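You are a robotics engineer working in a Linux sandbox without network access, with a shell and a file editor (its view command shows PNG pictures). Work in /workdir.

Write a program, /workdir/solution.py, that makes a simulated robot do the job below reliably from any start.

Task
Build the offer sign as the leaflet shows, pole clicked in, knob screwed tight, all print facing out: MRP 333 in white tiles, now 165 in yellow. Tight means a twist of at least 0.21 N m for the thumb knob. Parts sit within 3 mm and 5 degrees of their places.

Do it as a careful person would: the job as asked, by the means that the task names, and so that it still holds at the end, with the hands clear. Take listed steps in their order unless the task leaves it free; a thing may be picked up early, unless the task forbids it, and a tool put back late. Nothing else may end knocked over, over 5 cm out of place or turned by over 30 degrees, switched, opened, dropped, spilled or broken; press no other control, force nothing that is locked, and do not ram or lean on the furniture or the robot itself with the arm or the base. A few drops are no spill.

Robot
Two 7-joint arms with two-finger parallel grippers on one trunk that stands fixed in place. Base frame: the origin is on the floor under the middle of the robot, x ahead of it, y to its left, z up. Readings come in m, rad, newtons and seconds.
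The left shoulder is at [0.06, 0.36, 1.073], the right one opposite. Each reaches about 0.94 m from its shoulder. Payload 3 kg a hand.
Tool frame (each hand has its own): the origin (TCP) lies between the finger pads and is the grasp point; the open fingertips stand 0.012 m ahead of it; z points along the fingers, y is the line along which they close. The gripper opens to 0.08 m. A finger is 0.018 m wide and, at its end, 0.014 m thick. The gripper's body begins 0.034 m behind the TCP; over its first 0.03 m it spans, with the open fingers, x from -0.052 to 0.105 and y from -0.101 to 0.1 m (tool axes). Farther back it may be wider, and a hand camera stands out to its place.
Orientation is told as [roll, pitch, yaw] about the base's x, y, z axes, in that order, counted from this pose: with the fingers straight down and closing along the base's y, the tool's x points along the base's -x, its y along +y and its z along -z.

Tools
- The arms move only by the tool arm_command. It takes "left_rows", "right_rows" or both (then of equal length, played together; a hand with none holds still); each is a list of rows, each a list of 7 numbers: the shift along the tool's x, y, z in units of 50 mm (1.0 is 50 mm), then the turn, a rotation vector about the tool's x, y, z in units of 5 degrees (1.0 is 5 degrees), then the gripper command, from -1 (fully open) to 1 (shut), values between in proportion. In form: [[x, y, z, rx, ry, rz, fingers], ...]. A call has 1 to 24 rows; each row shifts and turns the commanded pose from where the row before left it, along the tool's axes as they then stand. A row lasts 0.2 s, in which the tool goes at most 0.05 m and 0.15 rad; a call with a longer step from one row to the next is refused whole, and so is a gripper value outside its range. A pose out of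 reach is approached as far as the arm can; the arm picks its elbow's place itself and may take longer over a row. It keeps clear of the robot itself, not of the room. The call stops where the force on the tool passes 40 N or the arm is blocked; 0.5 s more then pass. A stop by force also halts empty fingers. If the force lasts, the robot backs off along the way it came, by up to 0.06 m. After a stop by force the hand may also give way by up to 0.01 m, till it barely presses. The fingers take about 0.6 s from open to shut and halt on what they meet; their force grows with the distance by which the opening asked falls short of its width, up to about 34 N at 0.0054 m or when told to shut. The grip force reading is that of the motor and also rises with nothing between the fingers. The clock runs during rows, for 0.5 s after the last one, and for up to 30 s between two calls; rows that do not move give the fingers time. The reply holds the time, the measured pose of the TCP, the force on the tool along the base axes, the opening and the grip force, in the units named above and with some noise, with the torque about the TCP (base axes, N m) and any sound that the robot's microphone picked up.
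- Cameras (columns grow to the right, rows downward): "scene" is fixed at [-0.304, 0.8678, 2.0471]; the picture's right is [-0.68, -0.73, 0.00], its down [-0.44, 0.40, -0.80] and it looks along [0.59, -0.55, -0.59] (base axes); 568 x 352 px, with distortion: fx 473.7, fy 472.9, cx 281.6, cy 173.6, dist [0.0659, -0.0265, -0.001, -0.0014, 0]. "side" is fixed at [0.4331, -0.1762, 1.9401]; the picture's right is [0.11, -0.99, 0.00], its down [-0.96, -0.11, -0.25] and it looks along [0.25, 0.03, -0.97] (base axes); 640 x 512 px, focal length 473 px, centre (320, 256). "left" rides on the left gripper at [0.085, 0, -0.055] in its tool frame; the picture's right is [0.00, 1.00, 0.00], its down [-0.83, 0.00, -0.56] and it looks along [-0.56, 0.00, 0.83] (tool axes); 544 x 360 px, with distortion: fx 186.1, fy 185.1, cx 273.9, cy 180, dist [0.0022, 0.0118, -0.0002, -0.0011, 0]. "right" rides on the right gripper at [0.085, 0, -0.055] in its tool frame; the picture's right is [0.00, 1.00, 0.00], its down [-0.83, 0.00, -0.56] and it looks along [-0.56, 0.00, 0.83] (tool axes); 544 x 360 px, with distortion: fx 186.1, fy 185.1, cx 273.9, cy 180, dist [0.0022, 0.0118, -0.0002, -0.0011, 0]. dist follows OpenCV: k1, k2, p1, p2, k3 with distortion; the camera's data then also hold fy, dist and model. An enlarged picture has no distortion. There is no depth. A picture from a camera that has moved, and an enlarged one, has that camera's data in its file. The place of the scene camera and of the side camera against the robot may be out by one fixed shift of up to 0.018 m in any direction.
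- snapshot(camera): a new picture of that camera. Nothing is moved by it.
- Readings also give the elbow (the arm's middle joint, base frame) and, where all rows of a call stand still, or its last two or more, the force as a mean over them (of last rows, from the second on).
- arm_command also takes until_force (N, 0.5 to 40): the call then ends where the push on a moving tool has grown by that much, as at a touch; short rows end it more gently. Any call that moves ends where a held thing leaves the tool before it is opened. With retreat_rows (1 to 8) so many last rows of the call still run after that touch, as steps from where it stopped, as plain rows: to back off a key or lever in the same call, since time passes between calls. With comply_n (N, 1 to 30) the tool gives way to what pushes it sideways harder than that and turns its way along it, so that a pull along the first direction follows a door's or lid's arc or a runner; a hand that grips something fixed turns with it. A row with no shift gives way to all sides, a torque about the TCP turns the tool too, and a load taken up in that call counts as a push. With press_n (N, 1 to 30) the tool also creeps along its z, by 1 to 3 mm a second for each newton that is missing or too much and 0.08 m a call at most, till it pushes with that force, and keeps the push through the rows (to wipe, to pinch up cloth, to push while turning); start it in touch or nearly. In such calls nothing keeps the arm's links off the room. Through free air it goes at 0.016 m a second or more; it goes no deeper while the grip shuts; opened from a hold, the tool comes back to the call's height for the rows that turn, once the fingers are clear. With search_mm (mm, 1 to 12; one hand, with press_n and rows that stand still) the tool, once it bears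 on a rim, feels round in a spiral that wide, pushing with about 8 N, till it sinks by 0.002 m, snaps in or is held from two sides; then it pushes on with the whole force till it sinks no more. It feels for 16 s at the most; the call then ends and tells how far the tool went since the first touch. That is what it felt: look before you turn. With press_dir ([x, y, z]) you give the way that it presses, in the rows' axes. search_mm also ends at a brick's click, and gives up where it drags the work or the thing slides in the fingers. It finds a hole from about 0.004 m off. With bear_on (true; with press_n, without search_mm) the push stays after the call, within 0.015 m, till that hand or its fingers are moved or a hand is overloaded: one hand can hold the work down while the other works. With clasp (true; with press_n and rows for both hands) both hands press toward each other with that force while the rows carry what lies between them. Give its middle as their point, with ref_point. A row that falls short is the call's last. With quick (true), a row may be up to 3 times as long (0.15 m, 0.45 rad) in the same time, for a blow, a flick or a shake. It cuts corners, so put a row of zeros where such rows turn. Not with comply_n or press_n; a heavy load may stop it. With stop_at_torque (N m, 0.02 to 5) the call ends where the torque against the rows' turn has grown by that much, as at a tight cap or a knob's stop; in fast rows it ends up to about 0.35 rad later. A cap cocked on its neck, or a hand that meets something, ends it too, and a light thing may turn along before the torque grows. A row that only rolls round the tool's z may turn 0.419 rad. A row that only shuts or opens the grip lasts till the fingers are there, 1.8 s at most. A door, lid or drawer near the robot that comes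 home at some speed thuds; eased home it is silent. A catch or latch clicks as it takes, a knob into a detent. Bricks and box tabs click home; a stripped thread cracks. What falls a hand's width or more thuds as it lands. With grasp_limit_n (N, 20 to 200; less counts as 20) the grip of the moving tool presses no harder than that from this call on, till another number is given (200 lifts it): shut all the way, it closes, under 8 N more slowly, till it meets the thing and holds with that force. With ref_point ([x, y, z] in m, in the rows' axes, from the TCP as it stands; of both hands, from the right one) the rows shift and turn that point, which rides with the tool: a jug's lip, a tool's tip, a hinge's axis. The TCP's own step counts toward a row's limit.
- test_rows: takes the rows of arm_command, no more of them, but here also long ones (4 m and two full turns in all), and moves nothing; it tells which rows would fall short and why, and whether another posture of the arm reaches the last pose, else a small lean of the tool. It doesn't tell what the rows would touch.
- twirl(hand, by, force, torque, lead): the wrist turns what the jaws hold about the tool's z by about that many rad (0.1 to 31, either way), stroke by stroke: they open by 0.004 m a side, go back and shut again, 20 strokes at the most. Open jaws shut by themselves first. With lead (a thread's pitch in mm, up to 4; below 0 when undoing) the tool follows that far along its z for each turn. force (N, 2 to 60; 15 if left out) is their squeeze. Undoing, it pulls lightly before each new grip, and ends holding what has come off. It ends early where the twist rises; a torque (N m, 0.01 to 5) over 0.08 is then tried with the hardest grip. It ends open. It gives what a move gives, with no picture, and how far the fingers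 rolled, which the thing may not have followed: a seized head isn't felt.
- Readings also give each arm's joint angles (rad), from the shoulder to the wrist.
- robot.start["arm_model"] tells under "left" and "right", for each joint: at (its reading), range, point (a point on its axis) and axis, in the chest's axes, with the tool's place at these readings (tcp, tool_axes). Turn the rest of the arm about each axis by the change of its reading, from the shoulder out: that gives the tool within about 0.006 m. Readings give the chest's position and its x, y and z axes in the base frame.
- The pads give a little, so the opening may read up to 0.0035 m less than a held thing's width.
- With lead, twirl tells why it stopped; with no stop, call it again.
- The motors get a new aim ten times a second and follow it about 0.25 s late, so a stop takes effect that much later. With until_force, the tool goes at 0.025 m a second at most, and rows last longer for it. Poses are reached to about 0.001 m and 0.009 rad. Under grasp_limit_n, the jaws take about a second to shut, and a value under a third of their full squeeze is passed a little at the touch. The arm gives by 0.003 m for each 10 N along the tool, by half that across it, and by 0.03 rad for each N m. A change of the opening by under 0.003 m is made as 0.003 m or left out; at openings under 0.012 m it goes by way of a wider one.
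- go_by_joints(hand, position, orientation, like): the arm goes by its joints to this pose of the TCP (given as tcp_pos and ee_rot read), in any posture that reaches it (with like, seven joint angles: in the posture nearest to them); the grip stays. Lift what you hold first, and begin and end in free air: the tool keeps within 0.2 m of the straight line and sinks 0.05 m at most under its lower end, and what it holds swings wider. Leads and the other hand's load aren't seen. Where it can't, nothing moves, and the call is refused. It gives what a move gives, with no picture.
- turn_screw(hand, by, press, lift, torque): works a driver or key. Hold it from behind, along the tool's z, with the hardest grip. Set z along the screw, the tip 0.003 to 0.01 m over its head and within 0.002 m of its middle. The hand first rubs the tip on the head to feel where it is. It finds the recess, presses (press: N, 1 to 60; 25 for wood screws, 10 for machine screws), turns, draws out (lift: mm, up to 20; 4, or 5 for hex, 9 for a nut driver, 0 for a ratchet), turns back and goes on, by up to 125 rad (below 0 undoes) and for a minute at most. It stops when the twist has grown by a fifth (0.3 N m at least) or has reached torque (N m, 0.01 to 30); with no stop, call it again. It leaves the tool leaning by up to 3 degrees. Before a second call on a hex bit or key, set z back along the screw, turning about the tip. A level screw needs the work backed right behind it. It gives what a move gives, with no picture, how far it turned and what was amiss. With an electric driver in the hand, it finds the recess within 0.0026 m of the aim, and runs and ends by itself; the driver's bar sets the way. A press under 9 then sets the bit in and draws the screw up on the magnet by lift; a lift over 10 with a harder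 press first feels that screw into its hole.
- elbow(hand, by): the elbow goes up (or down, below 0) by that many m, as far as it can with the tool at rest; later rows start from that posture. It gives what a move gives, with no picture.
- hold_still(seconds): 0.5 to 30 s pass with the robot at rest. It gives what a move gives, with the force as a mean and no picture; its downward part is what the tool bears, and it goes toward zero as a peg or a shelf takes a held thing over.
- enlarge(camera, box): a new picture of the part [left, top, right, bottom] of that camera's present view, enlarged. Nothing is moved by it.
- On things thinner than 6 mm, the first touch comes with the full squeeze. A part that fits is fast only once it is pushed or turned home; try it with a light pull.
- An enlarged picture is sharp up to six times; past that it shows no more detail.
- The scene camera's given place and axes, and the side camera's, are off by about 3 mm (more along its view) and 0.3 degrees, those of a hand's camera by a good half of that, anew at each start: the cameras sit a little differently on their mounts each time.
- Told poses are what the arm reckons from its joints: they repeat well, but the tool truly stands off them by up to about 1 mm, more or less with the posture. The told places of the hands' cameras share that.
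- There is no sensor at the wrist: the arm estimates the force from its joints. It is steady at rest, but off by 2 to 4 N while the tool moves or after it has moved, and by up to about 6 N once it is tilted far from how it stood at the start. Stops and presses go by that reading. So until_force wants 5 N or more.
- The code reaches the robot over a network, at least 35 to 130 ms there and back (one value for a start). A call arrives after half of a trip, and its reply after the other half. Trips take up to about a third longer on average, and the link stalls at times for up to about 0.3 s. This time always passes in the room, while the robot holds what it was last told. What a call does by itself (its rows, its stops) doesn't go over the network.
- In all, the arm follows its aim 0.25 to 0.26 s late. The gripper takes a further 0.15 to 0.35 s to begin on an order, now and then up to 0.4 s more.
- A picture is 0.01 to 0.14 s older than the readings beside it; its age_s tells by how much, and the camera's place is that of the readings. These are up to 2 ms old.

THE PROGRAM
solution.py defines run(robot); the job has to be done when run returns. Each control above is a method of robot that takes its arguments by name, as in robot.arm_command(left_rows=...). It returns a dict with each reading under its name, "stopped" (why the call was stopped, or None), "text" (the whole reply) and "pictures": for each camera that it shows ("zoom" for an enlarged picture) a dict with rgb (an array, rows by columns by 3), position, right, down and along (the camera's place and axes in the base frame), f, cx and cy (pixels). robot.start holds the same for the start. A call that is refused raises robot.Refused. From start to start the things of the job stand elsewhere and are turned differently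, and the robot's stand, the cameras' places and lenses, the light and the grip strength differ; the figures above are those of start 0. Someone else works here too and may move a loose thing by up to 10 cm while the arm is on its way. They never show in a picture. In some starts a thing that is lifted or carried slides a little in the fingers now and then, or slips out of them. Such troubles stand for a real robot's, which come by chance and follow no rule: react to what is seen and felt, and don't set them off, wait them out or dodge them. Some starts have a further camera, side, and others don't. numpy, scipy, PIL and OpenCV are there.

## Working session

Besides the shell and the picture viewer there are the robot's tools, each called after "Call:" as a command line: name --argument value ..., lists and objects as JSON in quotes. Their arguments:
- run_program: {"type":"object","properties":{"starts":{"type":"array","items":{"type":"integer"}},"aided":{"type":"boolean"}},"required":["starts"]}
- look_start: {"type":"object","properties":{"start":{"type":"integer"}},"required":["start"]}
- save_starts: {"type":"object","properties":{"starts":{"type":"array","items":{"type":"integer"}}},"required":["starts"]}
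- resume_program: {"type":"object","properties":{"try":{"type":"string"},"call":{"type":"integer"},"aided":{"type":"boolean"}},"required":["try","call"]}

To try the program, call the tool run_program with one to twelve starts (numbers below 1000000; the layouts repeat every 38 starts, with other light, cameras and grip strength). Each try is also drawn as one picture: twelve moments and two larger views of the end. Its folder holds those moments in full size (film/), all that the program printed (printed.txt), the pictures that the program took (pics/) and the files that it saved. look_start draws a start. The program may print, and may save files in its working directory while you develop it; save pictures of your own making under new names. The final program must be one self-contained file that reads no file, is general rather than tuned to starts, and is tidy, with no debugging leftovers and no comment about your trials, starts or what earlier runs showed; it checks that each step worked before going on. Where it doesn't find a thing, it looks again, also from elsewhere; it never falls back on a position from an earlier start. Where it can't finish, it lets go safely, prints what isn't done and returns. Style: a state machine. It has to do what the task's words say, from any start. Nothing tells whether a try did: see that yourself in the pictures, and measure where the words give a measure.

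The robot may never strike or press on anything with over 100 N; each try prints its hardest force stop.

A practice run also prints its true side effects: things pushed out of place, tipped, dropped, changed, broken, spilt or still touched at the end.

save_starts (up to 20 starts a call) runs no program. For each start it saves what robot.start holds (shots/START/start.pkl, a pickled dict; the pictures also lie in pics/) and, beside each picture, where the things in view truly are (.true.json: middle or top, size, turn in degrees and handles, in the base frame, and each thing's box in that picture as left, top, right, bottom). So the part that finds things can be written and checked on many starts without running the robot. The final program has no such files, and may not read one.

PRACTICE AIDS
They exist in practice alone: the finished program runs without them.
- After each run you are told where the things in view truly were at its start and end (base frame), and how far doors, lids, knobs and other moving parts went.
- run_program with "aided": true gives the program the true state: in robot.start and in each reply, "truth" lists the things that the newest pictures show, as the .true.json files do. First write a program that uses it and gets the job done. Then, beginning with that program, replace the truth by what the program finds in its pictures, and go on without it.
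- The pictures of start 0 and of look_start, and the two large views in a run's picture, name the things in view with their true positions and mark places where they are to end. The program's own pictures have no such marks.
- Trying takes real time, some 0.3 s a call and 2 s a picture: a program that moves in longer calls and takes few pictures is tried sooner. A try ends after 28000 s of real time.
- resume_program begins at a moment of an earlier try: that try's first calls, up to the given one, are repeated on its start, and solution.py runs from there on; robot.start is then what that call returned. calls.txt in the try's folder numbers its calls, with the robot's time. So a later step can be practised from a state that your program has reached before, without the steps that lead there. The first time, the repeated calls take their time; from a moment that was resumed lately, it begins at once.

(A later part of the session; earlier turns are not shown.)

View /workdir/start0/pics/000_scene.png

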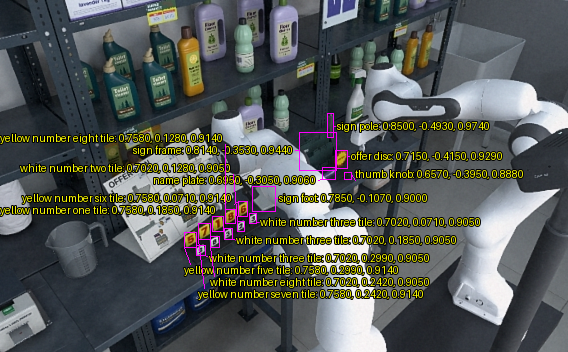

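View /workdir/start0/pics/000_side.png

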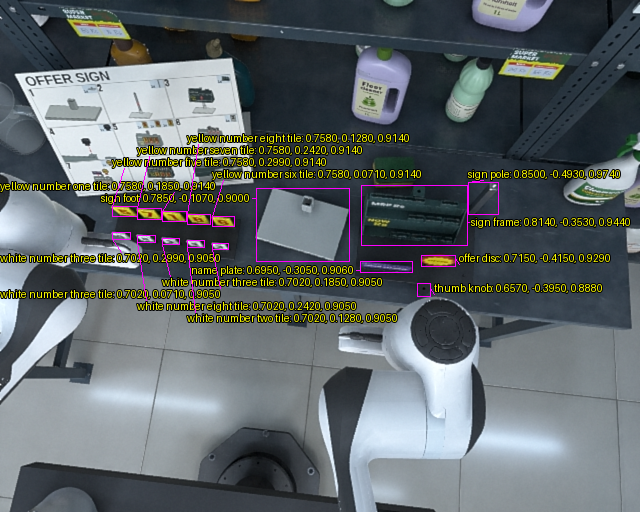

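```bash
cd /workdir && python3 tab.py; cat tab.py; cat shots/0/pics/000_side.true.json | head -c 5000; cat dev/e4.py
```

```text
START 0 4 1.073 plate 0.695,-0.305,0.906 y-90; disc 0.715,-0.415,0.929 y-90; foot 0.785,-0.107,0.900 y-101; frame 0.814,-0.353,0.944 y-90; pole 0.850,-0.493,0.974 y-90; knob 0.657,-0.395,0.888 y-45
       wthr0.702,0.071,-90 wtwo0.702,0.128,-90 wthr0.702,0.185,-90 weig0.702,0.242,-90 wthr0.702,0.299,-90 ysix0.758,0.071,-90 yeig0.758,0.128,-90 yone0.758,0.185,-90 ysev0.758,0.242,-90 yfiv0.758,0.299,-90
START 1 4 1.0729 plate 0.644,-0.234,0.906 y-93; disc 0.659,-0.344,0.929 y-93; foot 0.759,-0.046,0.900 y-91; frame 0.761,-0.287,0.944 y-93; pole 0.790,-0.429,0.974 y-93; knob 0.913,-0.400,0.888 y-25
       wthr0.652,0.121,-90 wtwo0.652,0.178,-90 wthr0.652,0.235,-90 weig0.652,0.292,-90 wthr0.652,0.349,-90 ysix0.708,0.121,-90 yeig0.708,0.178,-90 yone0.708,0.235,-90 ysev0.708,0.292,-90 yfiv0.708,0.349,-90
START 2 4 1.0732 plate 0.695,-0.155,0.906 y-90; disc 0.715,-0.265,0.929 y-90; foot 0.764,0.040,0.900 y-75; frame 0.814,-0.203,0.944 y-90; pole 0.850,-0.343,0.974 y-90; knob 0.882,-0.422,0.888 y46; holder 0.730,0.335,0.887 y-90[0.29, 0.1, 0.023]
       wthr0.702,0.221,-90 wtwo0.702,0.278,-90 wthr0.702,0.335,-90 weig0.702,0.392,-90 wthr0.702,0.449,-90 ysix0.758,0.221,-90 yone0.758,0.335,-90 ysev0.758,0.392,-90 yfiv0.758,0.449,-90
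START 3 4 1.073 plate 0.695,-0.205,0.906 y-90; disc 0.715,-0.315,0.929 y-90; foot 0.776,-0.020,0.900 y-86; frame 0.814,-0.253,0.944 y-90; pole 0.850,-0.393,0.974 y-90; knob 0.696,-0.474,0.888 y-43
       wthr0.702,0.171,-90 wtwo0.702,0.228,-90 wthr0.702,0.285,-90 weig0.702,0.342,-90 wthr0.702,0.399,-90 ysix0.758,0.171,-90 yeig0.758,0.228,-90 yone0.758,0.285,-90 ysev0.758,0.342,-90 yfiv0.758,0.399,-90
START 4 4 1.0729 plate 0.648,-0.171,0.906 y-90; disc 0.669,-0.281,0.929 y-90; foot 0.746,0.040,0.900 y-94; frame 0.767,-0.218,0.944 y-90; pole 0.804,-0.358,0.974 y-90; knob 0.911,-0.294,0.888 y-79; holder 0.680,0.335,0.887 y-90[0.29, 0.1, 0.023]
       wthr0.652,0.221,-90 wtwo0.652,0.278,-90 wthr0.652,0.335,-90 weig0.652,0.392,-90 wthr0.652,0.449,-90 ysix0.708,0.221,-90 yone0.708,0.335,-90 ysev0.708,0.392,-90 yfiv0.708,0.449,-90
START 5 4 1.0729 plate 0.648,-0.231,0.906 y-97; disc 0.654,-0.343,0.929 y-97; foot 0.740,-0.008,0.900 y-90; frame 0.763,-0.296,0.944 y85; holder 0.713,-0.310,0.895 y-97[0.27, 0.2, 0.038]; pole 0.778,-0.437,0.974 y-97; {'name': 'sponge', 'centre': [0.885, -0.21, 0.892], 'corners': [[0.921, -0.25, 0.879], [0.908, -0.162, 0.879], [0.849, -0.17, 0.893], [0.862, -0.259, 0.905]], 'top_z': 0.908, 'box': [103, 243, 150, 267]}; knob 0.681,-0.221,0.896 y79
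       wthr0.652,0.171,-90 wtwo0.652,0.228,-90 wthr0.652,0.285,-90 weig0.652,0.342,-90 wthr0.652,0.399,-90 ysix0.708,0.171,-90 yone0.708,0.285,-90 yfiv0.708,0.399,-90
START 6 4 1.0732 plate 0.645,-0.105,0.906 y-90; disc 0.665,-0.215,0.929 y-90; foot 0.709,0.092,0.900 y-103; frame 0.764,-0.153,0.944 y-90; pole 0.800,-0.293,0.974 y-90; knob 0.905,-0.200,0.888 y-132
       wthr0.652,0.271,-90 wtwo0.652,0.328,-90 wthr0.652,0.385,-90 weig0.652,0.442,-90 wthr0.652,0.499,-90 ysix0.708,0.271,-90 yeig0.708,0.328,-90 yone0.708,0.385,-90 ysev0.708,0.442,-90 yfiv0.708,0.499,-90
START 7 4 1.0731 plate 0.595,-0.155,0.906 y-90; disc 0.615,-0.265,0.929 y-90; foot 0.683,0.031,0.900 y-83; frame 0.714,-0.203,0.944 y-90; pole 0.750,-0.343,0.974 y-90; knob 0.555,-0.335,0.888 y99
       wthr0.602,0.221,-90 wtwo0.602,0.278,-90 wthr0.602,0.335,-90 weig0.602,0.392,-90 wthr0.602,0.449,-90 ysix0.658,0.221,-90 yeig0.658,0.278,-90 yone0.658,0.335,-90 ysev0.658,0.392,-90 yfiv0.658,0.449,-90
START 8 4 1.0731 plate 0.595,-0.205,0.906 y-90; disc 0.615,-0.315,0.929 y-90; foot 0.677,0.000,0.900 y-94; frame 0.714,-0.253,0.944 y-90; holder 0.670,-0.275,0.895 y-90[0.27, 0.2, 0.038]; pole 0.750,-0.393,0.974 y-90; knob 0.750,-0.457,0.888 y-138
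       wthr0.602,0.171,-90 wtwo0.602,0.228,-90 wthr0.602,0.285,-90 weig0.602,0.342,-90 wthr0.602,0.399,-90 ysix0.658,0.171,-90 yeig0.658,0.228,-90 yone0.658,0.285,-90 yfiv0.658,0.399,-90
START 9 4 1.073 plate 0.651,-0.314,0.906 y-92; disc 0.667,-0.425,0.929 y-92; foot 0.772,-0.116,0.900 y-83; frame 0.768,-0.366,0.944 y-92; pole 0.800,-0.507,0.974 y-92; knob 0.692,-0.506,0.896 y-36
       wthr0.652,0.071,-90 wtwo0.652,0.128,-90 wthr0.652,0.185,-90 weig0.652,0.242,-90 wthr0.652,0.299,-90 ysix0.708,0.071,-90 yeig0.708,0.128,-90 yone0.708,0.185,-90 ysev0.708,0.242,-90 yfiv0.708,0.299,-90
START 10 4 1.0729 plate 0.595,-0.105,0.906 y-90; disc 0.615,-0.215,0.929 y-90; foot 0.656,0.087,0.900 y-97; frame 0.679,-0.352,0.942 y90; pole 0.750,-0.293,0.974 y-90; knob 0.536,-0.096,0.888 y-142
       wthr0.602,0.271,-90 wtwo0.602,0.328,-90 wthr0.602,0.385,-90 weig0.602,0.442,-90 wthr0.602,0.499,-90 ysix0.658,0.271,-90 yeig0.658,0.328,-90 yone0.658,0.385,-90 ysev0.658,0.442,-90 yfiv0.658,0.499,-90
START 11 4 1.0731 plate 0.645,-0.305,0.906 y-90; disc 0.665,-0.415,0.929 y-90; foot 0.717,-0.109,0.900 y-95; frame 0.849,-0.421,0.943 y2; pole 0.800,-0.493,0.974 y-90; knob 0.644,-0.580,0.888 y-152; holder 0.680,0.185,0.887 y-90[0.29, 0.1, 0.023]
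       wthr0.652,0.071,-90 wtwo0.652,0.128,-90 wthr0.652,0.185,-90 weig0.652,0.242,-90 wthr0.652,0.299,-90 ysix0.708,0.071,-90 yone0.708,0.185,-90 ysev0.708,0.242,-90 yfiv0.708,0.299,-90
START 12 4 1.073 plate 0.702,-0.143,0.906 y-93; disc 0.716,-0.254,0.929 y-93; foot 0.786,0.039,0.900 y-91; frame 0.818,-0.197,0.944 y-93; holder 0.773,-0.217,0.895 y-93[0.27, 0.2, 0.038]; pole 0.847,-0.339,0.974 y-93; knob 0.873,-0.422,0.888 y12
       wthr0.702,0.221,-90 wtwo0.702,0.278,-90 wthr0.702,0.335,-90 weig0.702,0.392,-90 wthr0.702,0.449,-90 ysix0.758,0.221,-90 yone0.758,0.335,-90 ysev0.758,0.392,-90 yfiv0.758,0.449,-90
START 13 4 1.073 plate 0.695,-0.255,0.906 y-90; disc 0.715,-0.365,0.929 y-90; foot 0.781,-0.060,0.900 y-108; frame 0.814,-0.303,0.944 y-90; pole 0.850,-0.443,0.974 y-90; knob 0.783,-0.503,0.888 y57
       wthr0.702,0.121,-90 wtwo0.702,0.178,-90 wthr0.702,0.235,-90 weig0.702,0.292,-90 wthr0.702,0.349,-90 ysix0.758,0.121,-90 yeig0.758,0.178,-90 yone0.758,0.235,-90 ysev0.758,0.292,-90 yfiv0.758,0.349,-90
START 14 4 1.073 plate 0.598,-0.118,0.906 y-90; disc 0.618,-0.228,0.929 y-90; foot 0.674,0.090,0.900 y-72; frame 0.717,-0.166,0.944 y-90; holder 0.673,-0.188,0.895 y-90[0.27, 0.2, 0.038]; pole 0.753,-0.306,0.974 y-90; {'name': 'sponge', 'centre': [0.835, -0.11, 0.892], 'corners': [[0.871, -0.15, 0.879], [0.858, -0.062, 0.879], [0.799, -0.07, 0.893], [0.812, -0.159, 0.905]], 'top_z': 0.908, 'box': [87, 212, 137, 238]}; knob 0.656,-0.381,0.888 y84
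       wthr0.602,0.271,-90 wtwo0.602,0.328,-90 wthr0.602,0.385,-90 weig0.602,0.442,-90 wthr0.602,0.499,-90 ysix0.658,0.271,-90 yone0.658,0.385,-90 yfiv0.658,0.499,-90
START 15 4 1.0731 plate 0.595,-0.155,0.906 y-90; disc 0.615,-0.265,0.929 y-90; foot 0.666,0.040,0.900 y-76; frame 0.714,-0.203,0.944 y-90; holder 0.670,-0.225,0.895 y-90[0.27, 0.2, 0.038]; pole 0.750,-0.343,0.974 y-90; knob 0.828,-0.251,0.888 y-159
       wthr0.602,0.221,-90 wtwo0.602,0.278,-90 wthr0.602,0.335,-90 weig0.602,0.392,-90 wthr0.602,0.449,-90 ysix0.658,0.221,-90 yone0.658,0.335,-90 ysev0.658,0.392,-90 yfiv0.658,0.449,-90
START 16 4 1.073 plate 0.695,-0.305,0.906 y-90; disc 0.715,-0.415,0.929 y-90; foot 0.766,-0.120,0.900 y-87; frame 0.814,-0.353,0.944 y-90; pole 0.850,-0.493,0.974 y-90; knob 0.925,-0.459,0.888 y-80
       wthr0.702,0.071,-90 wtwo0.702,0.128,-90 wthr0.702,0.185,-90 weig0.702,0.242,-90 wthr0.702,0.299,-90 ysix0.758,0.071,-90 yeig0.758,0.128,-90 yone0.758,0.185,-90 ysev0.758,0.242,-90 yfiv0.758,0.299,-90
START 17 4 1.0731 plate 0.595,-0.155,0.906 y-90; disc 0.615,-0.265,0.929 y-90; foot 0.717,0.038,0.900 y-79; frame 0.714,-0.203,0.944 y-90; holder 0.670,-0.225,0.895 y-90[0.27, 0.2, 0.038]; pole 0.750,-0.343,0.974 y-90; {'name': 'sponge', 'centre': [0.835, -0.16, 0.892], 'corners': [[0.871, -0.2, 0.879], [0.858, -0.112, 0.879], [0.799, -0.12, 0.893], [0.812, -0.209, 0.905]], 'top_z': 0.908, 'box': [81, 231, 130, 256]}; knob 0.656,-0.407,0.888 y107
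       wthr0.602,0.221,-90 wtwo0.602,0.278,-90 wthr0.602,0.335,-90 weig0.602,0.392,-90 wthr0.602,0.449,-90 ysix0.658,0.221,-90 yone0.658,0.335,-90 yfiv0.658,0.449,-90
START 18 4 1.0728 plate 0.585,-0.139,0.906 y-89; disc 0.607,-0.249,0.929 y-89; foot 0.669,0.091,0.900 y-97; frame 0.837,0.072,0.936 y103; holder 0.661,-0.207,0.895 y-89[0.27, 0.2, 0.038]; pole 0.744,-0.324,0.974 y-89; knob 0.712,-0.265,0.896 y-2
       wthr0.602,0.271,-90 wtwo0.602,0.328,-90 wthr0.602,0.385,-90 weig0.602,0.442,-90 wthr0.602,0.499,-90 ysix0.658,0.271,-90 yeig0.658,0.328,-90 yone0.658,0.385,-90 yfiv0.658,0.499,-90
START 19 4 1.0729 plate 0.695,-0.155,0.906 y-90; disc 0.715,-0.265,0.929 y-90; foot 0.768,0.033,0.900 y-92; frame 0.814,-0.203,0.944 y-90; holder 0.770,-0.225,0.895 y-90[0.27, 0.2, 0.038]; pole 0.850,-0.343,0.974 y-90; knob 0.960,-0.359,0.888 y-66
       wthr0.702,0.221,-90 wtwo0.702,0.278,-90 wthr0.702,0.335,-90 weig0.702,0.392,-90 wthr0.702,0.449,-90 ysix0.758,0.221,-90 yeig0.758,0.278,-90 yone0.758,0.335,-90 yfiv0.758,0.449,-90
START 20 4 1.073 plate 0.702,-0.275,0.906 y-93; disc 0.715,-0.386,0.929 y-93; foot 0.773,-0.054,0.900 y-100; frame 0.806,-0.328,0.944 y96; pole 0.845,-0.471,0.974 y-93; knob 0.976,-0.440,0.888 y-22; holder 0.730,0.235,0.887 y-90[0.29, 0.1, 0.023]
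       wthr0.702,0.121,-90 wtwo0.702,0.178,-90 wthr0.702,0.235,-90 weig0.702,0.292,-90 wthr0.702,0.349,-90 ysix0.758,0.121,-90 yone0.758,0.235,-90 ysev0.758,0.292,-90 yfiv0.758,0.349,-90
START 21 4 1.073 plate 0.545,-0.255,0.906 y-90; disc 0.565,-0.365,0.929 y-90; card 0.866,0.339,1.214 y-90; foot 0.670,-0.077,0.900 y-89; frame 0.664,-0.303,0.944 y-90; holder 0.620,-0.325,0.895 y-90[0.27, 0.2, 0.038]; pole 0.700,-0.443,0.974 y-90; knob 0.806,-0.387,0.888 y-6
       wthr0.552,0.121,-90 wthr0.552,0.235,-90 weig0.552,0.292,-90 wthr0.552,0.349,-90 ysix0.608,0.121,-90 yone0.608,0.235,-90 ysev0.608,0.292,-90 yfiv0.608,0.349,-90
START 22 4 1.073 plate 0.595,-0.155,0.906 y-90; disc 0.615,-0.265,0.929 y-90; foot 0.709,0.022,0.900 y-91; frame 0.714,-0.203,0.944 y-90; pole 0.750,-0.343,0.974 y-90; knob 0.607,-0.415,0.888 y-152
       wthr0.602,0.221,-90 wtwo0.602,0.278,-90 wthr0.602,0.335,-90 weig0.602,0.392,-90 wthr0.602,0.449,-90 ysix0.658,0.221,-90 yeig0.658,0.278,-90 yone0.658,0.335,-90 ysev0.658,0.392,-90 yfiv0.658,0.449,-90
START 23 4 1.0729 plate 0.695,-0.205,0.906 y-90; disc 0.715,-0.315,0.929 y-90; foot 0.772,-0.016,0.900 y-89; frame 0.814,-0.253,0.944 y-90; pole 0.850,-0.393,0.974 y-90; knob 0.646,-0.487,0.888 y-23
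       wthr0.702,0.171,-90 wtwo0.702,0.228,-90 wthr0.702,0.285,-90 weig0.702,0.342,-90 wthr0.702,0.399,-90 ysix0.758,0.171,-90 yeig0.758,0.228,-90 yone0.758,0.285,-90 ysev0.758,0.342,-90 yfiv0.758,0.399,-90
START 24 4 1.0729 plate 0.548,-0.168,0.906 y-90; disc 0.568,-0.278,0.929 y-90; foot 0.605,0.036,0.900 y-102; frame 0.667,-0.215,0.944 y-90; pole 0.704,-0.355,0.974 y-90; knob 0.834,-0.252,0.888 y-178
       wthr0.552,0.221,-90 wtwo0.552,0.278,-90 wthr0.552,0.335,-90 weig0.552,0.392,-90 wthr0.552,0.449,-90 ysix0.608,0.221,-90 yeig0.608,0.278,-90 yone0.608,0.335,-90 ysev0.608,0.392,-90 yfiv0.608,0.449,-90
START 25 4 1.0731 plate 0.651,-0.181,0.906 y-94; disc 0.663,-0.292,0.929 y-94; foot 0.716,0.002,0.900 y-89; frame 0.766,-0.237,0.944 y-94; holder 0.721,-0.256,0.895 y-94[0.27, 0.2, 0.038]; pole 0.793,-0.379,0.974 y-94; knob 0.771,-0.442,0.888 y40
       wthr0.652,0.171,-90 wtwo0.652,0.228,-90 wthr0.652,0.285,-90 weig0.652,0.342,-90 wthr0.652,0.399,-90 ysix0.708,0.171,-90 yone0.708,0.285,-90 ysev0.708,0.342,-90 yfiv0.708,0.399,-90
START 26 4 1.073 plate 0.645,-0.255,0.906 y-90; disc 0.665,-0.365,0.929 y-90; foot 0.761,-0.075,0.900 y-89; frame 0.764,-0.303,0.944 y-90; pole 0.800,-0.443,0.974 y-90; knob 0.641,-0.508,0.888 y-118
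       wthr0.652,0.121,-90 wtwo0.652,0.178,-90 wthr0.652,0.235,-90 weig0.652,0.292,-90 wthr0.652,0.349,-90 ysix0.708,0.121,-90 yeig0.708,0.178,-90 yone0.708,0.235,-90 ysev0.708,0.292,-90 yfiv0.708,0.349,-90
START 27 4 1.0729 plate 0.549,-0.287,0.906 y-91; disc 0.567,-0.397,0.929 y-91; foot 0.633,-0.062,0.900 y-91; frame 0.667,-0.337,0.944 y-91; pole 0.701,-0.477,0.974 y-91; knob 0.829,-0.372,0.888 y-119
       wthr0.552,0.121,-90 wtwo0.552,0.178,-90 wthr0.552,0.235,-90 weig0.552,0.292,-90 wthr0.552,0.349,-90 ysix0.608,0.121,-90 yeig0.608,0.178,-90 yone0.608,0.235,-90 ysev0.608,0.292,-90 yfiv0.608,0.349,-90
START 28 4 1.073 plate 0.691,-0.197,0.906 y-90; disc 0.712,-0.307,0.929 y-90; foot 0.754,-0.007,0.900 y-85; frame 0.810,-0.245,0.944 y-90; pole 0.847,-0.384,0.974 y-90; knob 0.806,-0.485,0.888 y-56
       wthr0.702,0.171,-90 wtwo0.702,0.228,-90 wthr0.702,0.285,-90 weig0.702,0.342,-90 wthr0.702,0.399,-90 ysix0.758,0.171,-90 yeig0.758,0.228,-90 yone0.758,0.285,-90 ysev0.758,0.342,-90 yfiv0.758,0.399,-90
START 29 4 1.0729 plate 0.695,-0.255,0.906 y-90; disc 0.715,-0.365,0.929 y-90; foot 0.757,-0.066,0.900 y-91; frame 0.814,-0.303,0.944 y-90; pole 0.850,-0.443,0.974 y-90; knob 0.784,-0.593,0.888 y-92
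       wthr0.702,0.121,-90 wtwo0.702,0.178,-90 wthr0.702,0.235,-90 weig0.702,0.292,-90 wthr0.702,0.349,-90 ysix0.758,0.121,-90 yeig0.758,0.178,-90 yone0.758,0.235,-90 ysev0.758,0.292,-90 yfiv0.758,0.349,-90
START 30 4 1.0729 plate 0.595,-0.105,0.906 y-90; disc 0.615,-0.215,0.929 y-90; foot 0.660,0.086,0.900 y-76; frame 0.714,-0.153,0.944 y-90; pole 0.750,-0.293,0.974 y-90; knob 0.638,-0.305,0.896 y15
       wthr0.602,0.271,-90 wtwo0.602,0.328,-90 wthr0.602,0.385,-90 weig0.602,0.442,-90 wthr0.602,0.499,-90 ysix0.658,0.271,-90 yeig0.658,0.328,-90 yone0.658,0.385,-90 ysev0.658,0.442,-90 yfiv0.658,0.499,-90
START 31 4 1.073 plate 0.650,-0.183,0.906 y-93; disc 0.663,-0.294,0.929 y-93; foot 0.723,0.038,0.900 y-82; frame 0.766,-0.238,0.944 y-93; pole 0.793,-0.380,0.974 y-93; knob 0.730,-0.447,0.888 y-176; holder 0.680,0.335,0.887 y-90[0.29, 0.1, 0.023]
       wthr0.652,0.221,-90 wtwo0.652,0.278,-90 wthr0.652,0.335,-90 weig0.652,0.392,-90 wthr0.652,0.449,-90 ysix0.708,0.221,-90 yone0.708,0.335,-90 ysev0.708,0.392,-90 yfiv0.708,0.449,-90
START 32 4 1.0729 plate 0.695,-0.155,0.906 y-90; disc 0.715,-0.265,0.929 y-90; foot 0.755,0.046,0.900 y-94; frame 0.814,-0.203,0.944 y-90; holder 0.770,-0.225,0.895 y-90[0.27, 0.2, 0.038]; pole 0.850,-0.343,0.974 y-90; knob 0.643,-0.287,0.888 y-50
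       wthr0.702,0.221,-90 wtwo0.702,0.278,-90 wthr0.702,0.335,-90 weig0.702,0.392,-90 wthr0.702,0.449,-90 ysix0.758,0.221,-90 yone0.758,0.335,-90 ysev0.758,0.392,-90 yfiv0.758,0.449,-90
START 33 4 1.0727 plate 0.695,-0.105,0.906 y-90; disc 0.715,-0.215,0.929 y-90; card 1.016,-0.305,1.215 y-90; foot 0.807,0.075,0.900 y-92; frame 0.814,-0.153,0.944 y-90; holder 0.770,-0.175,0.895 y-90[0.27, 0.2, 0.038]; pole 0.850,-0.293,0.974 y-90; knob 0.696,-0.384,0.888 y174
       wthr0.702,0.271,-90 wtwo0.702,0.328,-90 wthr0.702,0.385,-90 weig0.702,0.442,-90 wthr0.702,0.499,-90 ysix0.758,0.271,-90 yone0.758,0.385,-90 yfiv0.758,0.499,-90
START 34 4 1.0729 plate 0.542,-0.218,0.906 y-90; disc 0.562,-0.328,0.929 y-90; foot 0.640,0.000,0.900 y-90; frame 0.649,-0.232,0.944 y90; pole 0.696,-0.407,0.974 y-90; knob 0.503,0.030,0.888 y65
       wthr0.552,0.171,-90 wtwo0.552,0.228,-90 wthr0.552,0.285,-90 weig0.552,0.342,-90 wthr0.552,0.399,-90 ysix0.608,0.171,-90 yeig0.608,0.228,-90 yone0.608,0.285,-90 ysev0.608,0.342,-90 yfiv0.608,0.399,-90
START 35 4 1.0731 plate 0.651,-0.315,0.906 y-92; disc 0.668,-0.426,0.929 y-92; foot 0.773,-0.111,0.900 y-84; frame 0.769,-0.367,0.944 y-92; pole 0.800,-0.508,0.974 y-92; knob 0.613,-0.176,0.888 y68
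       wthr0.652,0.071,-90 wtwo0.652,0.128,-90 wthr0.652,0.185,-90 weig0.652,0.242,-90 wthr0.652,0.299,-90 ysix0.708,0.071,-90 yeig0.708,0.128,-90 yone0.708,0.185,-90 ysev0.708,0.242,-90 yfiv0.708,0.299,-90
START 36 4 1.0731 plate 0.555,-0.229,0.906 y-91; disc 0.574,-0.339,0.929 y-91; foot 0.644,-0.052,0.900 y-89; frame 0.674,-0.278,0.944 y-91; pole 0.709,-0.418,0.974 y-91; knob 0.665,-0.493,0.888 y-148
       wthr0.552,0.121,-90 wtwo0.552,0.178,-90 wthr0.552,0.235,-90 weig0.552,0.292,-90 wthr0.552,0.349,-90 ysix0.608,0.121,-90 yeig0.608,0.178,-90 yone0.608,0.235,-90 ysev0.608,0.292,-90 yfiv0.608,0.349,-90
START 37 4 1.0728 plate 0.545,-0.255,0.906 y-90; disc 0.565,-0.365,0.929 y-90; leaflet 0.780,0.292,1.009 y-78; card 0.866,0.339,1.214 y-90; foot 0.606,-0.075,0.900 y-87; frame 0.664,-0.303,0.944 y-90; holder 0.620,-0.325,0.895 y-90[0.27, 0.2, 0.038]; pole 0.700,-0.443,0.974 y-90; knob 0.522,-0.523,0.888 y-163
       wthr0.552,0.121,-90 wthr0.552,0.235,-90 wthr0.552,0.349,-90 ysix0.608,0.121,-90 yone0.608,0.235,-90 ysev0.608,0.292,-90 yfiv0.608,0.349,-90
import json,glob,pickle,os
def truth(s):
    T={}
    for f in glob.glob(f'shots/{s}/pics/*.true.json'):
        for t in json.load(open(f))['things']:
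            T[(t['name'],tuple(t.get('centre',t.get('top',[0]))))]=t
    return list(T.values())
if __name__=='__main__':
  for s in range(38):
    if not os.path.exists(f'shots/{s}'): continue
    d=pickle.load(open(f'shots/{s}/start.pkl','rb'))
    T=truth(s)
    print('START',s,len(d['pictures']),d['chest position'][2],end=' ')
    o=[];o2=[]
    for t in sorted(T,key=lambda t:(('tile' in t['name']),t['name'][:5] if 'tile' in t['name'] else t['name'],t.get('centre',[0,0])[1])):
        if 'size' not in t: o2.append(str(t)); continue
        if 'tile' in t['name'] and 'holder' not in t['name']: o.append(t['name'][0]+t['name'].split()[2][:3]+'%.3f,%.3f,%d'%(*t['centre'][:2],t['yaw']))
        else: o2.append('%s %.3f,%.3f,%.3f y%d'%(t['name'].split()[-1],*t['centre'],t['yaw'])+(str(t['size']) if 'holder' in t['name'] else ''))
    print('; '.join(o2))
    print('      ',' '.join(o))
{"time_s": 0.0, "things": [{"name": "sign foot", "centre": [0.785, -0.107, 0.9], "size": [0.19, 0.13, 0.048], "yaw": -101.0, "tilt": 0, "foot_top_z": [0.876, 0.924], "box": [256, 188, 349, 261]}, {"name": "sign frame", "centre": [0.814, -0.353, 0.944], "size": [0.214, 0.086, 0.121], "yaw": -90.0, "tilt": 0, "foot_top_z": [0.884, 1.005], "box": [361, 185, 467, 245]}, {"name": "name plate", "centre": [0.695, -0.305, 0.906], "size": [0.11, 0.004, 0.045], "yaw": -90.0, "tilt": 0, "foot_top_z": [0.884, 0.929], "box": [360, 261, 412, 272]}, {"name": "offer disc", "centre": [0.715, -0.415, 0.929], "size": [0.072, 0.004, 0.091], "yaw": -90.0, "tilt": 0, "foot_top_z": [0.884, 0.975], "box": [421, 255, 455, 266]}, {"name": "white number three tile", "centre": [0.702, 0.299, 0.905], "size": [0.03, 0.004, 0.043], "yaw": -90.0, "tilt": 0, "foot_top_z": [0.884, 0.927], "box": [112, 232, 130, 239]}, {"name":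 "white number three tile", "centre": [0.702, 0.185, 0.905], "size": [0.03, 0.004, 0.043], "yaw": -90.0, "tilt": 0, "foot_top_z": [0.884, 0.927], "box": [162, 238, 179, 244]}, {"name": "white number three tile", "centre": [0.702, 0.071, 0.905], "size": [0.03, 0.004, 0.043], "yaw": -90.0, "tilt": 0, "foot_top_z": [0.884, 0.927], "box": [212, 243, 228, 249]}, {"name": "yellow number one tile", "centre": [0.758, 0.185, 0.914], "size": [0.04, 0.004, 0.061], "yaw": -90.0, "tilt": 0, "foot_top_z": [0.884, 0.945], "box": [162, 211, 186, 221]}, {"name": "yellow number six tile", "centre": [0.758, 0.071, 0.914], "size": [0.04, 0.004, 0.061], "yaw": -90.0, "tilt": 0, "foot_top_z": [0.884, 0.945], "box": [212, 216, 234, 226]}, {"name": "yellow number five tile", "centre": [0.758, 0.299, 0.914], "size": [0.04, 0.004, 0.061], "yaw": -90.0, "tilt": 0, "foot_top_z": [0.884, 0.945], "box": [112, 206, 137, 216]}, {"name": "sign pole", "centre": [0.85, -0.493, 0.974], "size": [0.016, 0.016, 0.181], "yaw": -90.0, "tilt": 0, "foot_top_z": [0.884, 1.065], "box": [468, 182, 498, 214]}, {"name": "thumb knob", "centre": [0.657, -0.395, 0.888], "size": [0.028, 0.028, 0.024], "yaw": -45.0, "tilt": 0, "foot_top_z": [0.876, 0.9], "box": [417, 283, 430, 296]}, {"name": "white number eight tile", "centre": [0.702, 0.242, 0.905], "size": [0.03, 0.004, 0.043], "yaw": -90.0, "tilt": 0, "foot_top_z": [0.884, 0.927], "box": [137, 235, 155, 242]}, {"name": "white number two tile", "centre": [0.702, 0.128, 0.905], "size": [0.03, 0.004, 0.043], "yaw": -90.0, "tilt": 0, "foot_top_z": [0.884, 0.927], "box": [187, 240, 204, 247]}, {"name": "yellow number seven tile", "centre": [0.758, 0.242, 0.914], "size": [0.04, 0.004, 0.061], "yaw": -90.0, "tilt": 0, "foot_top_z": [0.884, 0.945], "box": [137, 208, 161, 219]},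 {"name": "yellow number eight tile", "centre": [0.758, 0.128, 0.914], "size": [0.04, 0.004, 0.061], "yaw": -90.0, "tilt": 0, "foot_top_z": [0.884, 0.945], "box": [187, 214, 210, 224]}]}def run(robot):
    b=Bot(robot); T=robot.start['truth']; h='right'
    pole=np.array(tget(T,'sign pole')[0]['centre']); f=tget(T,'sign foot')[0]; fr=tget(T,'sign frame')[0]; knob=np.array(tget(T,'thumb knob')[0]['centre'])
    a=(f['yaw']+90)*D; sock=np.array(f['centre'])+rz(a)@[0.042,0,0]
    b.move('left',[0.45,0.40,1.15],R0)
    b.fingers(h,0.05)
    R=rz(a)@ry(-15*D)@R0
    b.move(h,[sock[0],sock[1],1.12],R)
    b.move(h,[sock[0],sock[1],0.908],R)
    b.fingers(h,0)
    for i in range(3): rel(b,h,[-0.025,0,0],step=0.006)
    p,R=b.pose(h); b.move(h,p,rz(5*D)@R,rstep=0.02)
    print(b.last['right_torque'])
    b.fingers(h,0.05)
    p,R=b.pose(h)
    b.move(h,p+[0,0,0.25],R)
    show(robot,'sign foot')
    a+=5*D; sock=p
    b.move(h,[pole[0],pole[1],1.14],R0)
    b.move(h,[pole[0],pole[1],1.04],R0)
    b.fingers(h,0)
    b.move(h,[pole[0],pole[1],1.10],R0,step=0.01)
    b.move(h,[pole[0],pole[1],1.18],R0)
    R=rz(a)@R0
    b.move(h,[sock[0],sock[1],1.18],R)
    b.move(h,[sock[0],sock[1],1.09],R)
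    b.zoom(h,[sock[0],sock[1],0.924],6)
    b.move(h,[sock[0],sock[1],1.046],R,step=0.004,until_force=10)
    r=b.upd(robot.arm_command(right_rows=[[0,0,0,0,0,0,1]]*24,press_n=30)); print(tail(r),r['right_wrist_force'],r['right_tcp_pos'],r['time'])
    r=b.upd(robot.hold_still(seconds=0.5)); print(tail(r),r['right_wrist_force'],r['right_tcp_pos'])
    b.fingers(h,0.05)
    rel(b,h,[0,0,0.1],0.03)
    show(robot,'sign foot','sign pole')
    sl=np.array(fr['centre'])+[0.031,0,0]
    b.move(h,[sl[0],sl[1],1.14],R0)
    b.move(h,[sl[0],sl[1],0.995],R0)
    b.fingers(h,0)
    b.move(h,[sl[0],sl[1],1.19],R0,step=0.02)
    r=robot.hold_still(seconds=1); print(r['right_wrist_force'],r['right_torque'])
    show(robot,'sign frame')
    robot.snapshot(camera=h)
    b.move(h,[sock[0],sock[1],1.19],R)
    b.move(h,[sock[0],sock[1],1.12],R)
    robot.snapshot(camera=h)
    r=b.move(h,[sock[0],sock[1],1.045],R,step=0.004,until_force=10)
    b.fingers(h,0.05)
    rel(b,h,[0,0,0.1],0.03)
    show(robot,'sign foot','sign pole','sign frame')
    b.move(h,[knob[0],knob[1],1.14],R0)
    b.move(h,[knob[0],knob[1],0.894],R0)
    b.fingers(h,0)
    b.move(h,[knob[0],knob[1],1.0],R0)
    b.zoom(h,[knob[0],knob[1],1.0],4)
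    b.move(h,[0.70,-0.3,1.13],R0)
    b.move(h,[sock[0],sock[1],1.13],R)
    b.move(h,[sock[0],sock[1],1.095],R)
    b.zoom(h,[sock[0],sock[1],1.07],4)
```

```bash
cd /workdir && ls runs/004_start0/pics runs/005_start0/pics runs/009_start21/pics | head -150; cat mont.py; cat runs/009_start21/printed.txt | cut -c1-250
```

```text
runs/004_start0/pics:
000_left.json
000_left.png
000_right.json
000_right.png
000_scene.json
000_scene.png
000_side.json
000_side.png
001_zoom.json
001_zoom.png
002_zoom.json
002_zoom.png
003_zoom.json
003_zoom.png
004_zoom.json
004_zoom.png
005_zoom.json
005_zoom.png
006_zoom.json
006_zoom.png
007_zoom.json
007_zoom.png
008_zoom.json
008_zoom.png
009_side.json
009_side.png

runs/005_start0/pics:
000_left.json
000_left.png
000_right.json
000_right.png
000_scene.json
000_scene.png
000_side.json
000_side.png
003_right.json
003_right.png
004_zoom.json
004_zoom.png
005_zoom.json
005_zoom.png
006_zoom.json
006_zoom.png
008_right.json
008_right.png
009_zoom.json
009_zoom.png
010_zoom.json
010_zoom.png
011_zoom.json
011_zoom.png
014_right.json
014_right.png
015_zoom.json
015_zoom.png
016_zoom.json
016_zoom.png
017_zoom.json
017_zoom.png

runs/009_start21/pics:
000_left.json
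000_left.png
000_right.json
000_right.png
000_scene.json
000_scene.png
000_side.json
000_side.png
015_side.json
015_side.png
016_scene.json
016_scene.png
026_zoom.json
026_zoom.png
033_side.json
033_side.png
034_scene.json
034_scene.png
041_side.json
041_side.png
042_scene.json
042_scene.png
043_right.json
043_right.png
046_right.json
046_right.png
051_side.json
051_side.png
052_scene.json
052_scene.png
058_zoom.json
058_zoom.png
063_zoom.json
063_zoom.png
import sys,pickle,numpy as np
from PIL import Image,ImageDraw
def mont(ims,cols,out,labels=None,size=None):
    ims=[Image.fromarray(i) if isinstance(i,np.ndarray) else (Image.open(i).convert('RGB') if isinstance(i,str) else i) for i in ims]
    if size: ims=[i.resize((int(i.width*size),int(i.height*size)),Image.LANCZOS) for i in ims]
    w=max(i.width for i in ims);h=max(i.height for i in ims)
    rows=(len(ims)+cols-1)//cols
    M=Image.new('RGB',(w*cols,h*rows))
    for k,i in enumerate(ims):
        M.paste(i,(k%cols*w,k//cols*h))
        if labels: ImageDraw.Draw(M).text((k%cols*w+3,k//cols*h+3),str(labels[k]),fill=(255,255,0))
    M.save(out)
if __name__=='__main__':
    import os
    out=sys.argv[1];cols=int(sys.argv[2]);size=float(sys.argv[3])
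    mont(sys.argv[4:],cols,out,[os.path.basename(a) for a in sys.argv[4:]],size)
left move [0.45 0.4  1.15] err [-0.2 -0.1  0.3] rot [-0.17 -0.11 -0.  ] F [0.8, 0.3, 1.0] t 2.0
right fingers 0.05 0.0501 0.1 t 3.2
right move [ 0.712  -0.0763  1.12  ] err [-0.2 -0.   0.2] rot [-0.17  0.1   0.04] F [0.9, 0.1, 0.7] t 5.8
right move [ 0.712  -0.0763  0.908 ] err [1.2 0.1 0.6] rot [ 0.33 -0.06  0.12] F [0.3, 0.3, 0.5] t 8.0
right fingers 0 0.0249 30.5 t 9.8
right move [ 0.6881 -0.0758  0.9085] err [ 1.5 -2.2 -1.5] rot [ 0.   -0.06 -0.29] F [5.4, -2.5, 0.3] t 11.4
right move [ 0.6646 -0.078   0.907 ] err [ 0.2  0.2 -0.4] rot [ 0.   -0.    0.06] F [8.3, -0.1, -0.1] t 13.0
right move [ 0.6398 -0.0778  0.9066] err [-0.1  0.6 -0.1] rot [0.11 0.06 0.14] F [6.4, 1.5, 0.5] t 14.6
right move [ 0.6397 -0.0772  0.9065] err [-1.6  1.3  0.1] rot [-0.13  0.22 -1.31] F [-1.3, 0.0, -0.6] t 16.2
[-0.05, 0.16, -0.7]
right fingers 0.05 0.0501 0.1 t 17.2
right move [ 0.6388 -0.0754  1.1584] err [-1.2 -0.5 -0.5] rot [-0.01  0.11 -0.11] F [0.9, 0.6, -0.9] t 19.7
sign foot [([0.605, -0.078, 0.9], -87.0, 0)]
right move [ 0.7   -0.443  1.14 ] err [ 0.  -0.3 -0.3] rot [0.4  0.   0.23] F [-0.4, 0.6, -0.5] t 23.1
right move [ 0.7   -0.443  1.04 ] err [ 0.6 -0.8  0.3] rot [-0.   -0.52 -0.29] F [0.1, -0.1, 0.8] t 24.5
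right fingers 0 0.016 29.8 t 26.2
right move [ 0.7   -0.443  1.1  ] err [ 0.3 -0.6 -0.1] rot [-0.11  0.11  0.23] F [0.1, -0.6, -1.1] t 28.2
right move [ 0.7   -0.443  1.18 ] err [-0.5 -0.3 -1. ] rot [-0.11  0.   -0.29] F [-1.1, -0.5, -1.0] t 29.4
right move [ 0.6388 -0.0754  1.18  ] err [0.3 0.5 2.4] rot [ 0.31 -0.26 -0.1 ] F [0.1, -1.1, -1.0] t 32.6
right move [ 0.6388 -0.0754  1.09  ] err [-0.9 -0.5  1. ] rot [-0.13  0.16 -0.1 ] F [-0.3, 0.1, 0.7] t 34.0
STOP stopped in row 6 (right hand): the force on the tool changed by as much as was asked; the commanded pose now lies on the row's line, as far along as the tool got
right move [ 0.6388 -0.0754  1.046 ] err [-0.7  0.2 33.6] rot [-0.26  0.26 -0.1 ] F [-0.5, -0.3, 0.2] t 35.9
 [-0.6, -1.8, 31.1] [0.6403, -0.0751, 1.0794] 41.3
 [-0.5, -1.9, 31.1] [0.6404, -0.0751, 1.0794]
right fingers 0.05 0.0501 0.0 t 44.1
right move [ 0.6404 -0.0752  1.1792] err [ -1.   -0.6 -18.7] rot [-0.19  0.73 -0.  ] F [-0.3, -1.0, -0.3] t 45.6
sign foot [([0.605, -0.078, 0.9], -87.0, 0)]
sign pole [([0.754, -0.092, 0.89], -93.0, 94)]
right move [ 0.695 -0.303  1.14 ] err [ 1.3  0.5 -1.5] rot [0.4  0.17 0.57] F [-0.1, 0.4, -0.7] t 48.0
right move [ 0.695 -0.303  0.995] err [-0.  -0.3  1.9] rot [ 0.11 -0.23  0.  ] F [-1.3, -1.4, -0.5] t 50.3
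right fingers 0 0.0238 30.4 t 52.8
right move [ 0.695 -0.303  1.19 ] err [-0.5  0.1 -1.9] rot [-0.    0.06  0.23] F [-0.3, -0.7, -1.3] t 55.5
[0.0, -0.4, -1.4] [0.13, 0.09, -0.26]
sign frame [([0.663, -0.303, 1.136], -90.0, 0)]
right move [ 0.6388 -0.0754  1.19  ] err [1.6 0.7 1. ] rot [ 0.13 -0.1  -0.1 ] F [-0.6, -1.6, -1.6] t 59.8
right move [ 0.6388 -0.0754  1.12  ] err [-0.4 -0.8 -0.2] rot [ 0.13 -0.1  -0.1 ] F [-0.3, -0.7, -0.9] t 61.0
right move [ 0.6388 -0.0754  1.045 ] err [ 0.2 -0.9 -0.2] rot [-0.3   0.14 -0.1 ] F [0.1, 0.2, -1.8] t 65.4
right fingers 0.05 0.0501 0.1 t 66.6
right move [ 0.6391 -0.0762  1.1451] err [0. 0. 0.] rot [-0.01  0.06  0.  ] F [0.1, -0.9, -0.6] t 68.0
sign foot [([0.605, -0.078, 0.9], -87.0, 0)]
sign pole [([0.754, -0.092, 0.89], -93.0, 94)]
sign frame [([0.62, -0.078, 0.944], -84.0, 12)]
right move [ 0.806 -0.387  1.14 ] err [0.7 0.6 0.9] rot [-0.11 -0.11  0.4 ] F [-1.5, -0.1, 0.3] t 71.3
right move [ 0.806 -0.387  0.894] err [-0.3  0.1  0.1] rot [-0.23  0.11 -0.11] F [-0.1, 0.3, -0.2] t 73.7
right fingers 0 0.0277 30.1 t 74.9
right move [ 0.806 -0.387  1.   ] err [ 0.  -0.8  0.8] rot [ 0.29 -0.   -0.11] F [1.1, -0.9, -1.3] t 76.5
right move [ 0.7  -0.3   1.13] err [-0.1 -0.2 -1.5] rot [-0.17  0.11 -0.11] F [-0.6, -0.7, -0.5] t 78.5
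right move [ 0.6388 -0.0754  1.13  ] err [-0.6  0.2  0.6] rot [0.1  0.13 0.3 ] F [-0.2, -0.8, -0.8] t 80.7
right move [ 0.6388 -0.0754  1.095 ] err [-0.1 -0.2  0.7] rot [ 0.11  0.01 -0.21] F [0.2, -0.5, -0.4] t 81.7
```

View /workdir/v/a.png

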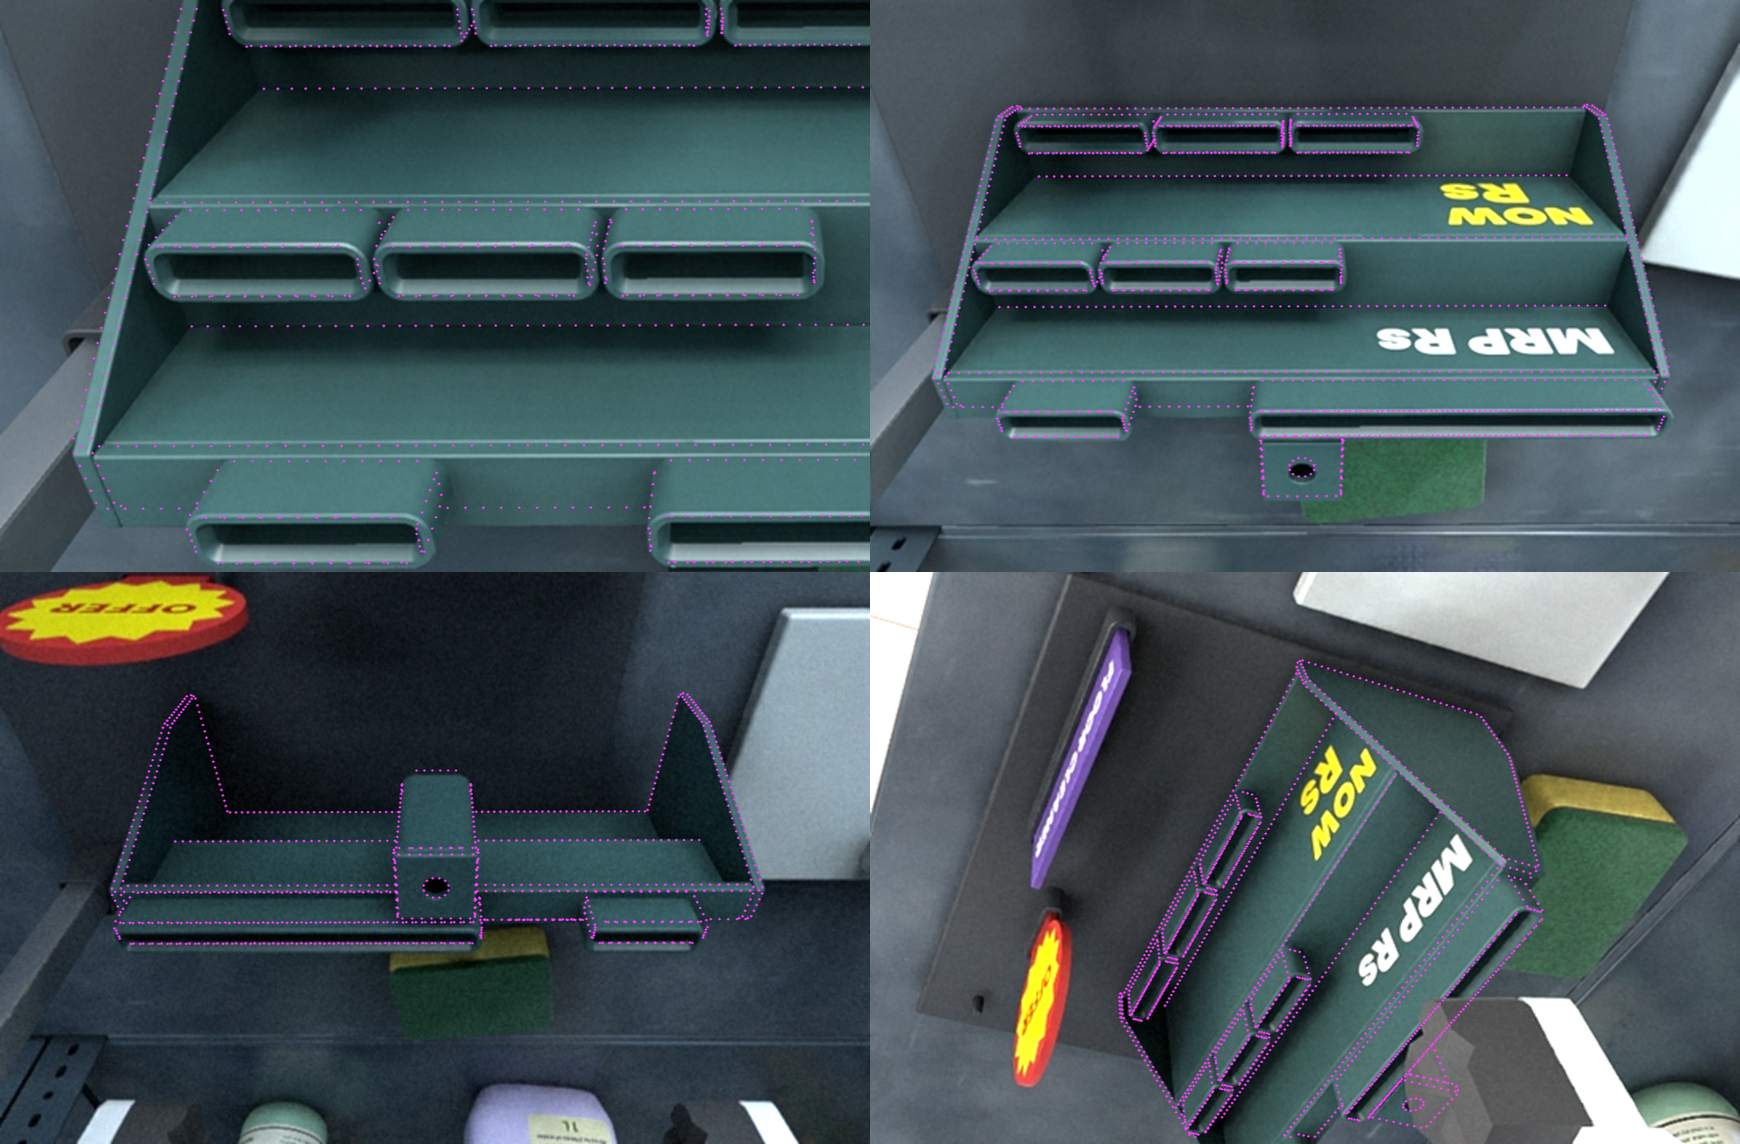

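```bash
cd /workdir && cat dev/e5.py && ls runs/010_start21/pics/*.png && cat runs/010_start21/pics/003_*.json && python3 mont.py v/b.png 3 1.0 runs/010_start21/pics/00{2,3,5,6,8,9}_*.png
```

```text
def run(robot):
    b=Bot(robot)
    for g in (0.08,0.05,0.03,0.01):
        b.fingers('right',g)
        if g==0.08:
            robot.enlarge(camera='right',box=[0,0,544,360])
            robot.enlarge(camera='right',box=[138,180,410,360])
            robot.enlarge(camera='right',box=[140,215,240,305]); robot.enlarge(camera='right',box=[308,215,408,305])
        elif g==0.05: robot.enlarge(camera='right',box=[184,200,364,320])
        else: robot.enlarge(camera='right',box=[206,215,342,305])
    b.fingers('right',0.03)
    b.move('right',[0.5,-0.1,1.15],R0)
    Rl=rz(-90*D)@ry(-56*D)@R0
    b.move('left',[0.5,0.15,1.21],Rl)
    b.zoom('left',[0.48,-0.1,1.22],2); b.zoom('left',[0.48,-0.1,1.17],4)
    b.move('right',[0.5,-0.1,1.15],rz(90*D)@R0)
    b.zoom('left',[0.5,-0.1,1.22],2); b.zoom('left',[0.5,-0.1,1.17],6)
    b.move('right',[0.5,-0.1,1.15],rz(-90*D)@R0)
    b.zoom('left',[0.5,-0.1,1.22],2)
    b.move('left',[0.45,0.4,1.2],R0)
    b.move('right',[0.55,-0.3,1.15],R0)
    b.fingers('right',0.08)
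    b.move('right',[0.53,-0.31,1.0],ry(-25*D)@R0)
    b.zoom('right',[0.555,-0.31,0.92],1.4); b.zoom('right',[0.565,-0.365,0.92],2.5)
    b.move('right',[0.56,-0.3,1.08],ry(-15*D)@R0)
    b.zoom('right',[0.555,-0.31,0.92],2)
    b.move('right',[0.61,-0.3,1.02],ry(-30*D)@R0)
    b.zoom('right',[0.66,-0.3,0.94],1.6); b.zoom('right',[0.64,-0.35,0.92],3)
    b.move('right',[0.66,-0.3,1.08],ry(-10*D)@R0)
    b.zoom('right',[0.64,-0.35,0.94],3); b.zoom('right',[0.64,-0.25,0.94],3)
    b.move('right',[0.56,-0.3,1.1],R0)
    b.move('right',[0.555,-0.31,1.05],rz(-90*D)@R0)
    b.zoom('right',[0.555,-0.31,0.92],2)
    b.move('right',[0.6,-0.3,1.2],rz(180*D-0.01)@ry(30*D)@R0) if 0 else None
    robot.enlarge(camera='right',box=[0,0,544,360])
runs/010_start21/pics/000_left.png
runs/010_start21/pics/000_right.png
runs/010_start21/pics/000_scene.png
runs/010_start21/pics/000_side.png
runs/010_start21/pics/002_zoom.png
runs/010_start21/pics/003_zoom.png
runs/010_start21/pics/004_zoom.png
runs/010_start21/pics/005_zoom.png
runs/010_start21/pics/007_zoom.png
runs/010_start21/pics/009_zoom.png
runs/010_start21/pics/011_zoom.png
runs/010_start21/pics/017_zoom.png
runs/010_start21/pics/018_zoom.png
runs/010_start21/pics/020_zoom.png
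runs/010_start21/pics/021_zoom.png
runs/010_start21/pics/025_zoom.png
runs/010_start21/pics/031_zoom.png
runs/010_start21/pics/032_zoom.png
runs/010_start21/pics/034_zoom.png
runs/010_start21/pics/037_zoom.png
runs/010_start21/pics/038_zoom.png
runs/010_start21/pics/040_zoom.png
runs/010_start21/pics/041_zoom.png
runs/010_start21/pics/044_zoom.png
runs/010_start21/pics/045_zoom.png
{"position": [0.4072, -0.2581, 1.1742], "right": [-0.0007, 1.0, 0.0002], "down": [0.8269, 0.0004, 0.5623], "along": [0.5623, 0.0006, -0.8269], "f": 372.9, "cx": 271.1, "cy": -0.1, "age_s": 0.032}Traceback (most recent call last):
  File "/workdir/mont.py", line 16, in <module>
    mont(sys.argv[4:],cols,out,[os.path.basename(a) for a in sys.argv[4:]],size)
    ~~~~^^^^^^^^^^^^^^^^^^^^^^^^^^^^^^^^^^^^^^^^^^^^^^^^^^^^^^^^^^^^^^^^^^^^^^^^
  File "/workdir/mont.py", line 4, in mont
    ims=[Image.fromarray(i) if isinstance(i,np.ndarray) else (Image.open(i).convert('RGB') if isinstance(i,str) else i) for i in ims]
                                                              ~~~~~~~~~~^^^
    fp = builtins.open(filename, "rb")
FileNotFoundError: [Errno 2] No such file or directory: 'runs/010_start21/pics/006_*.png'
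```

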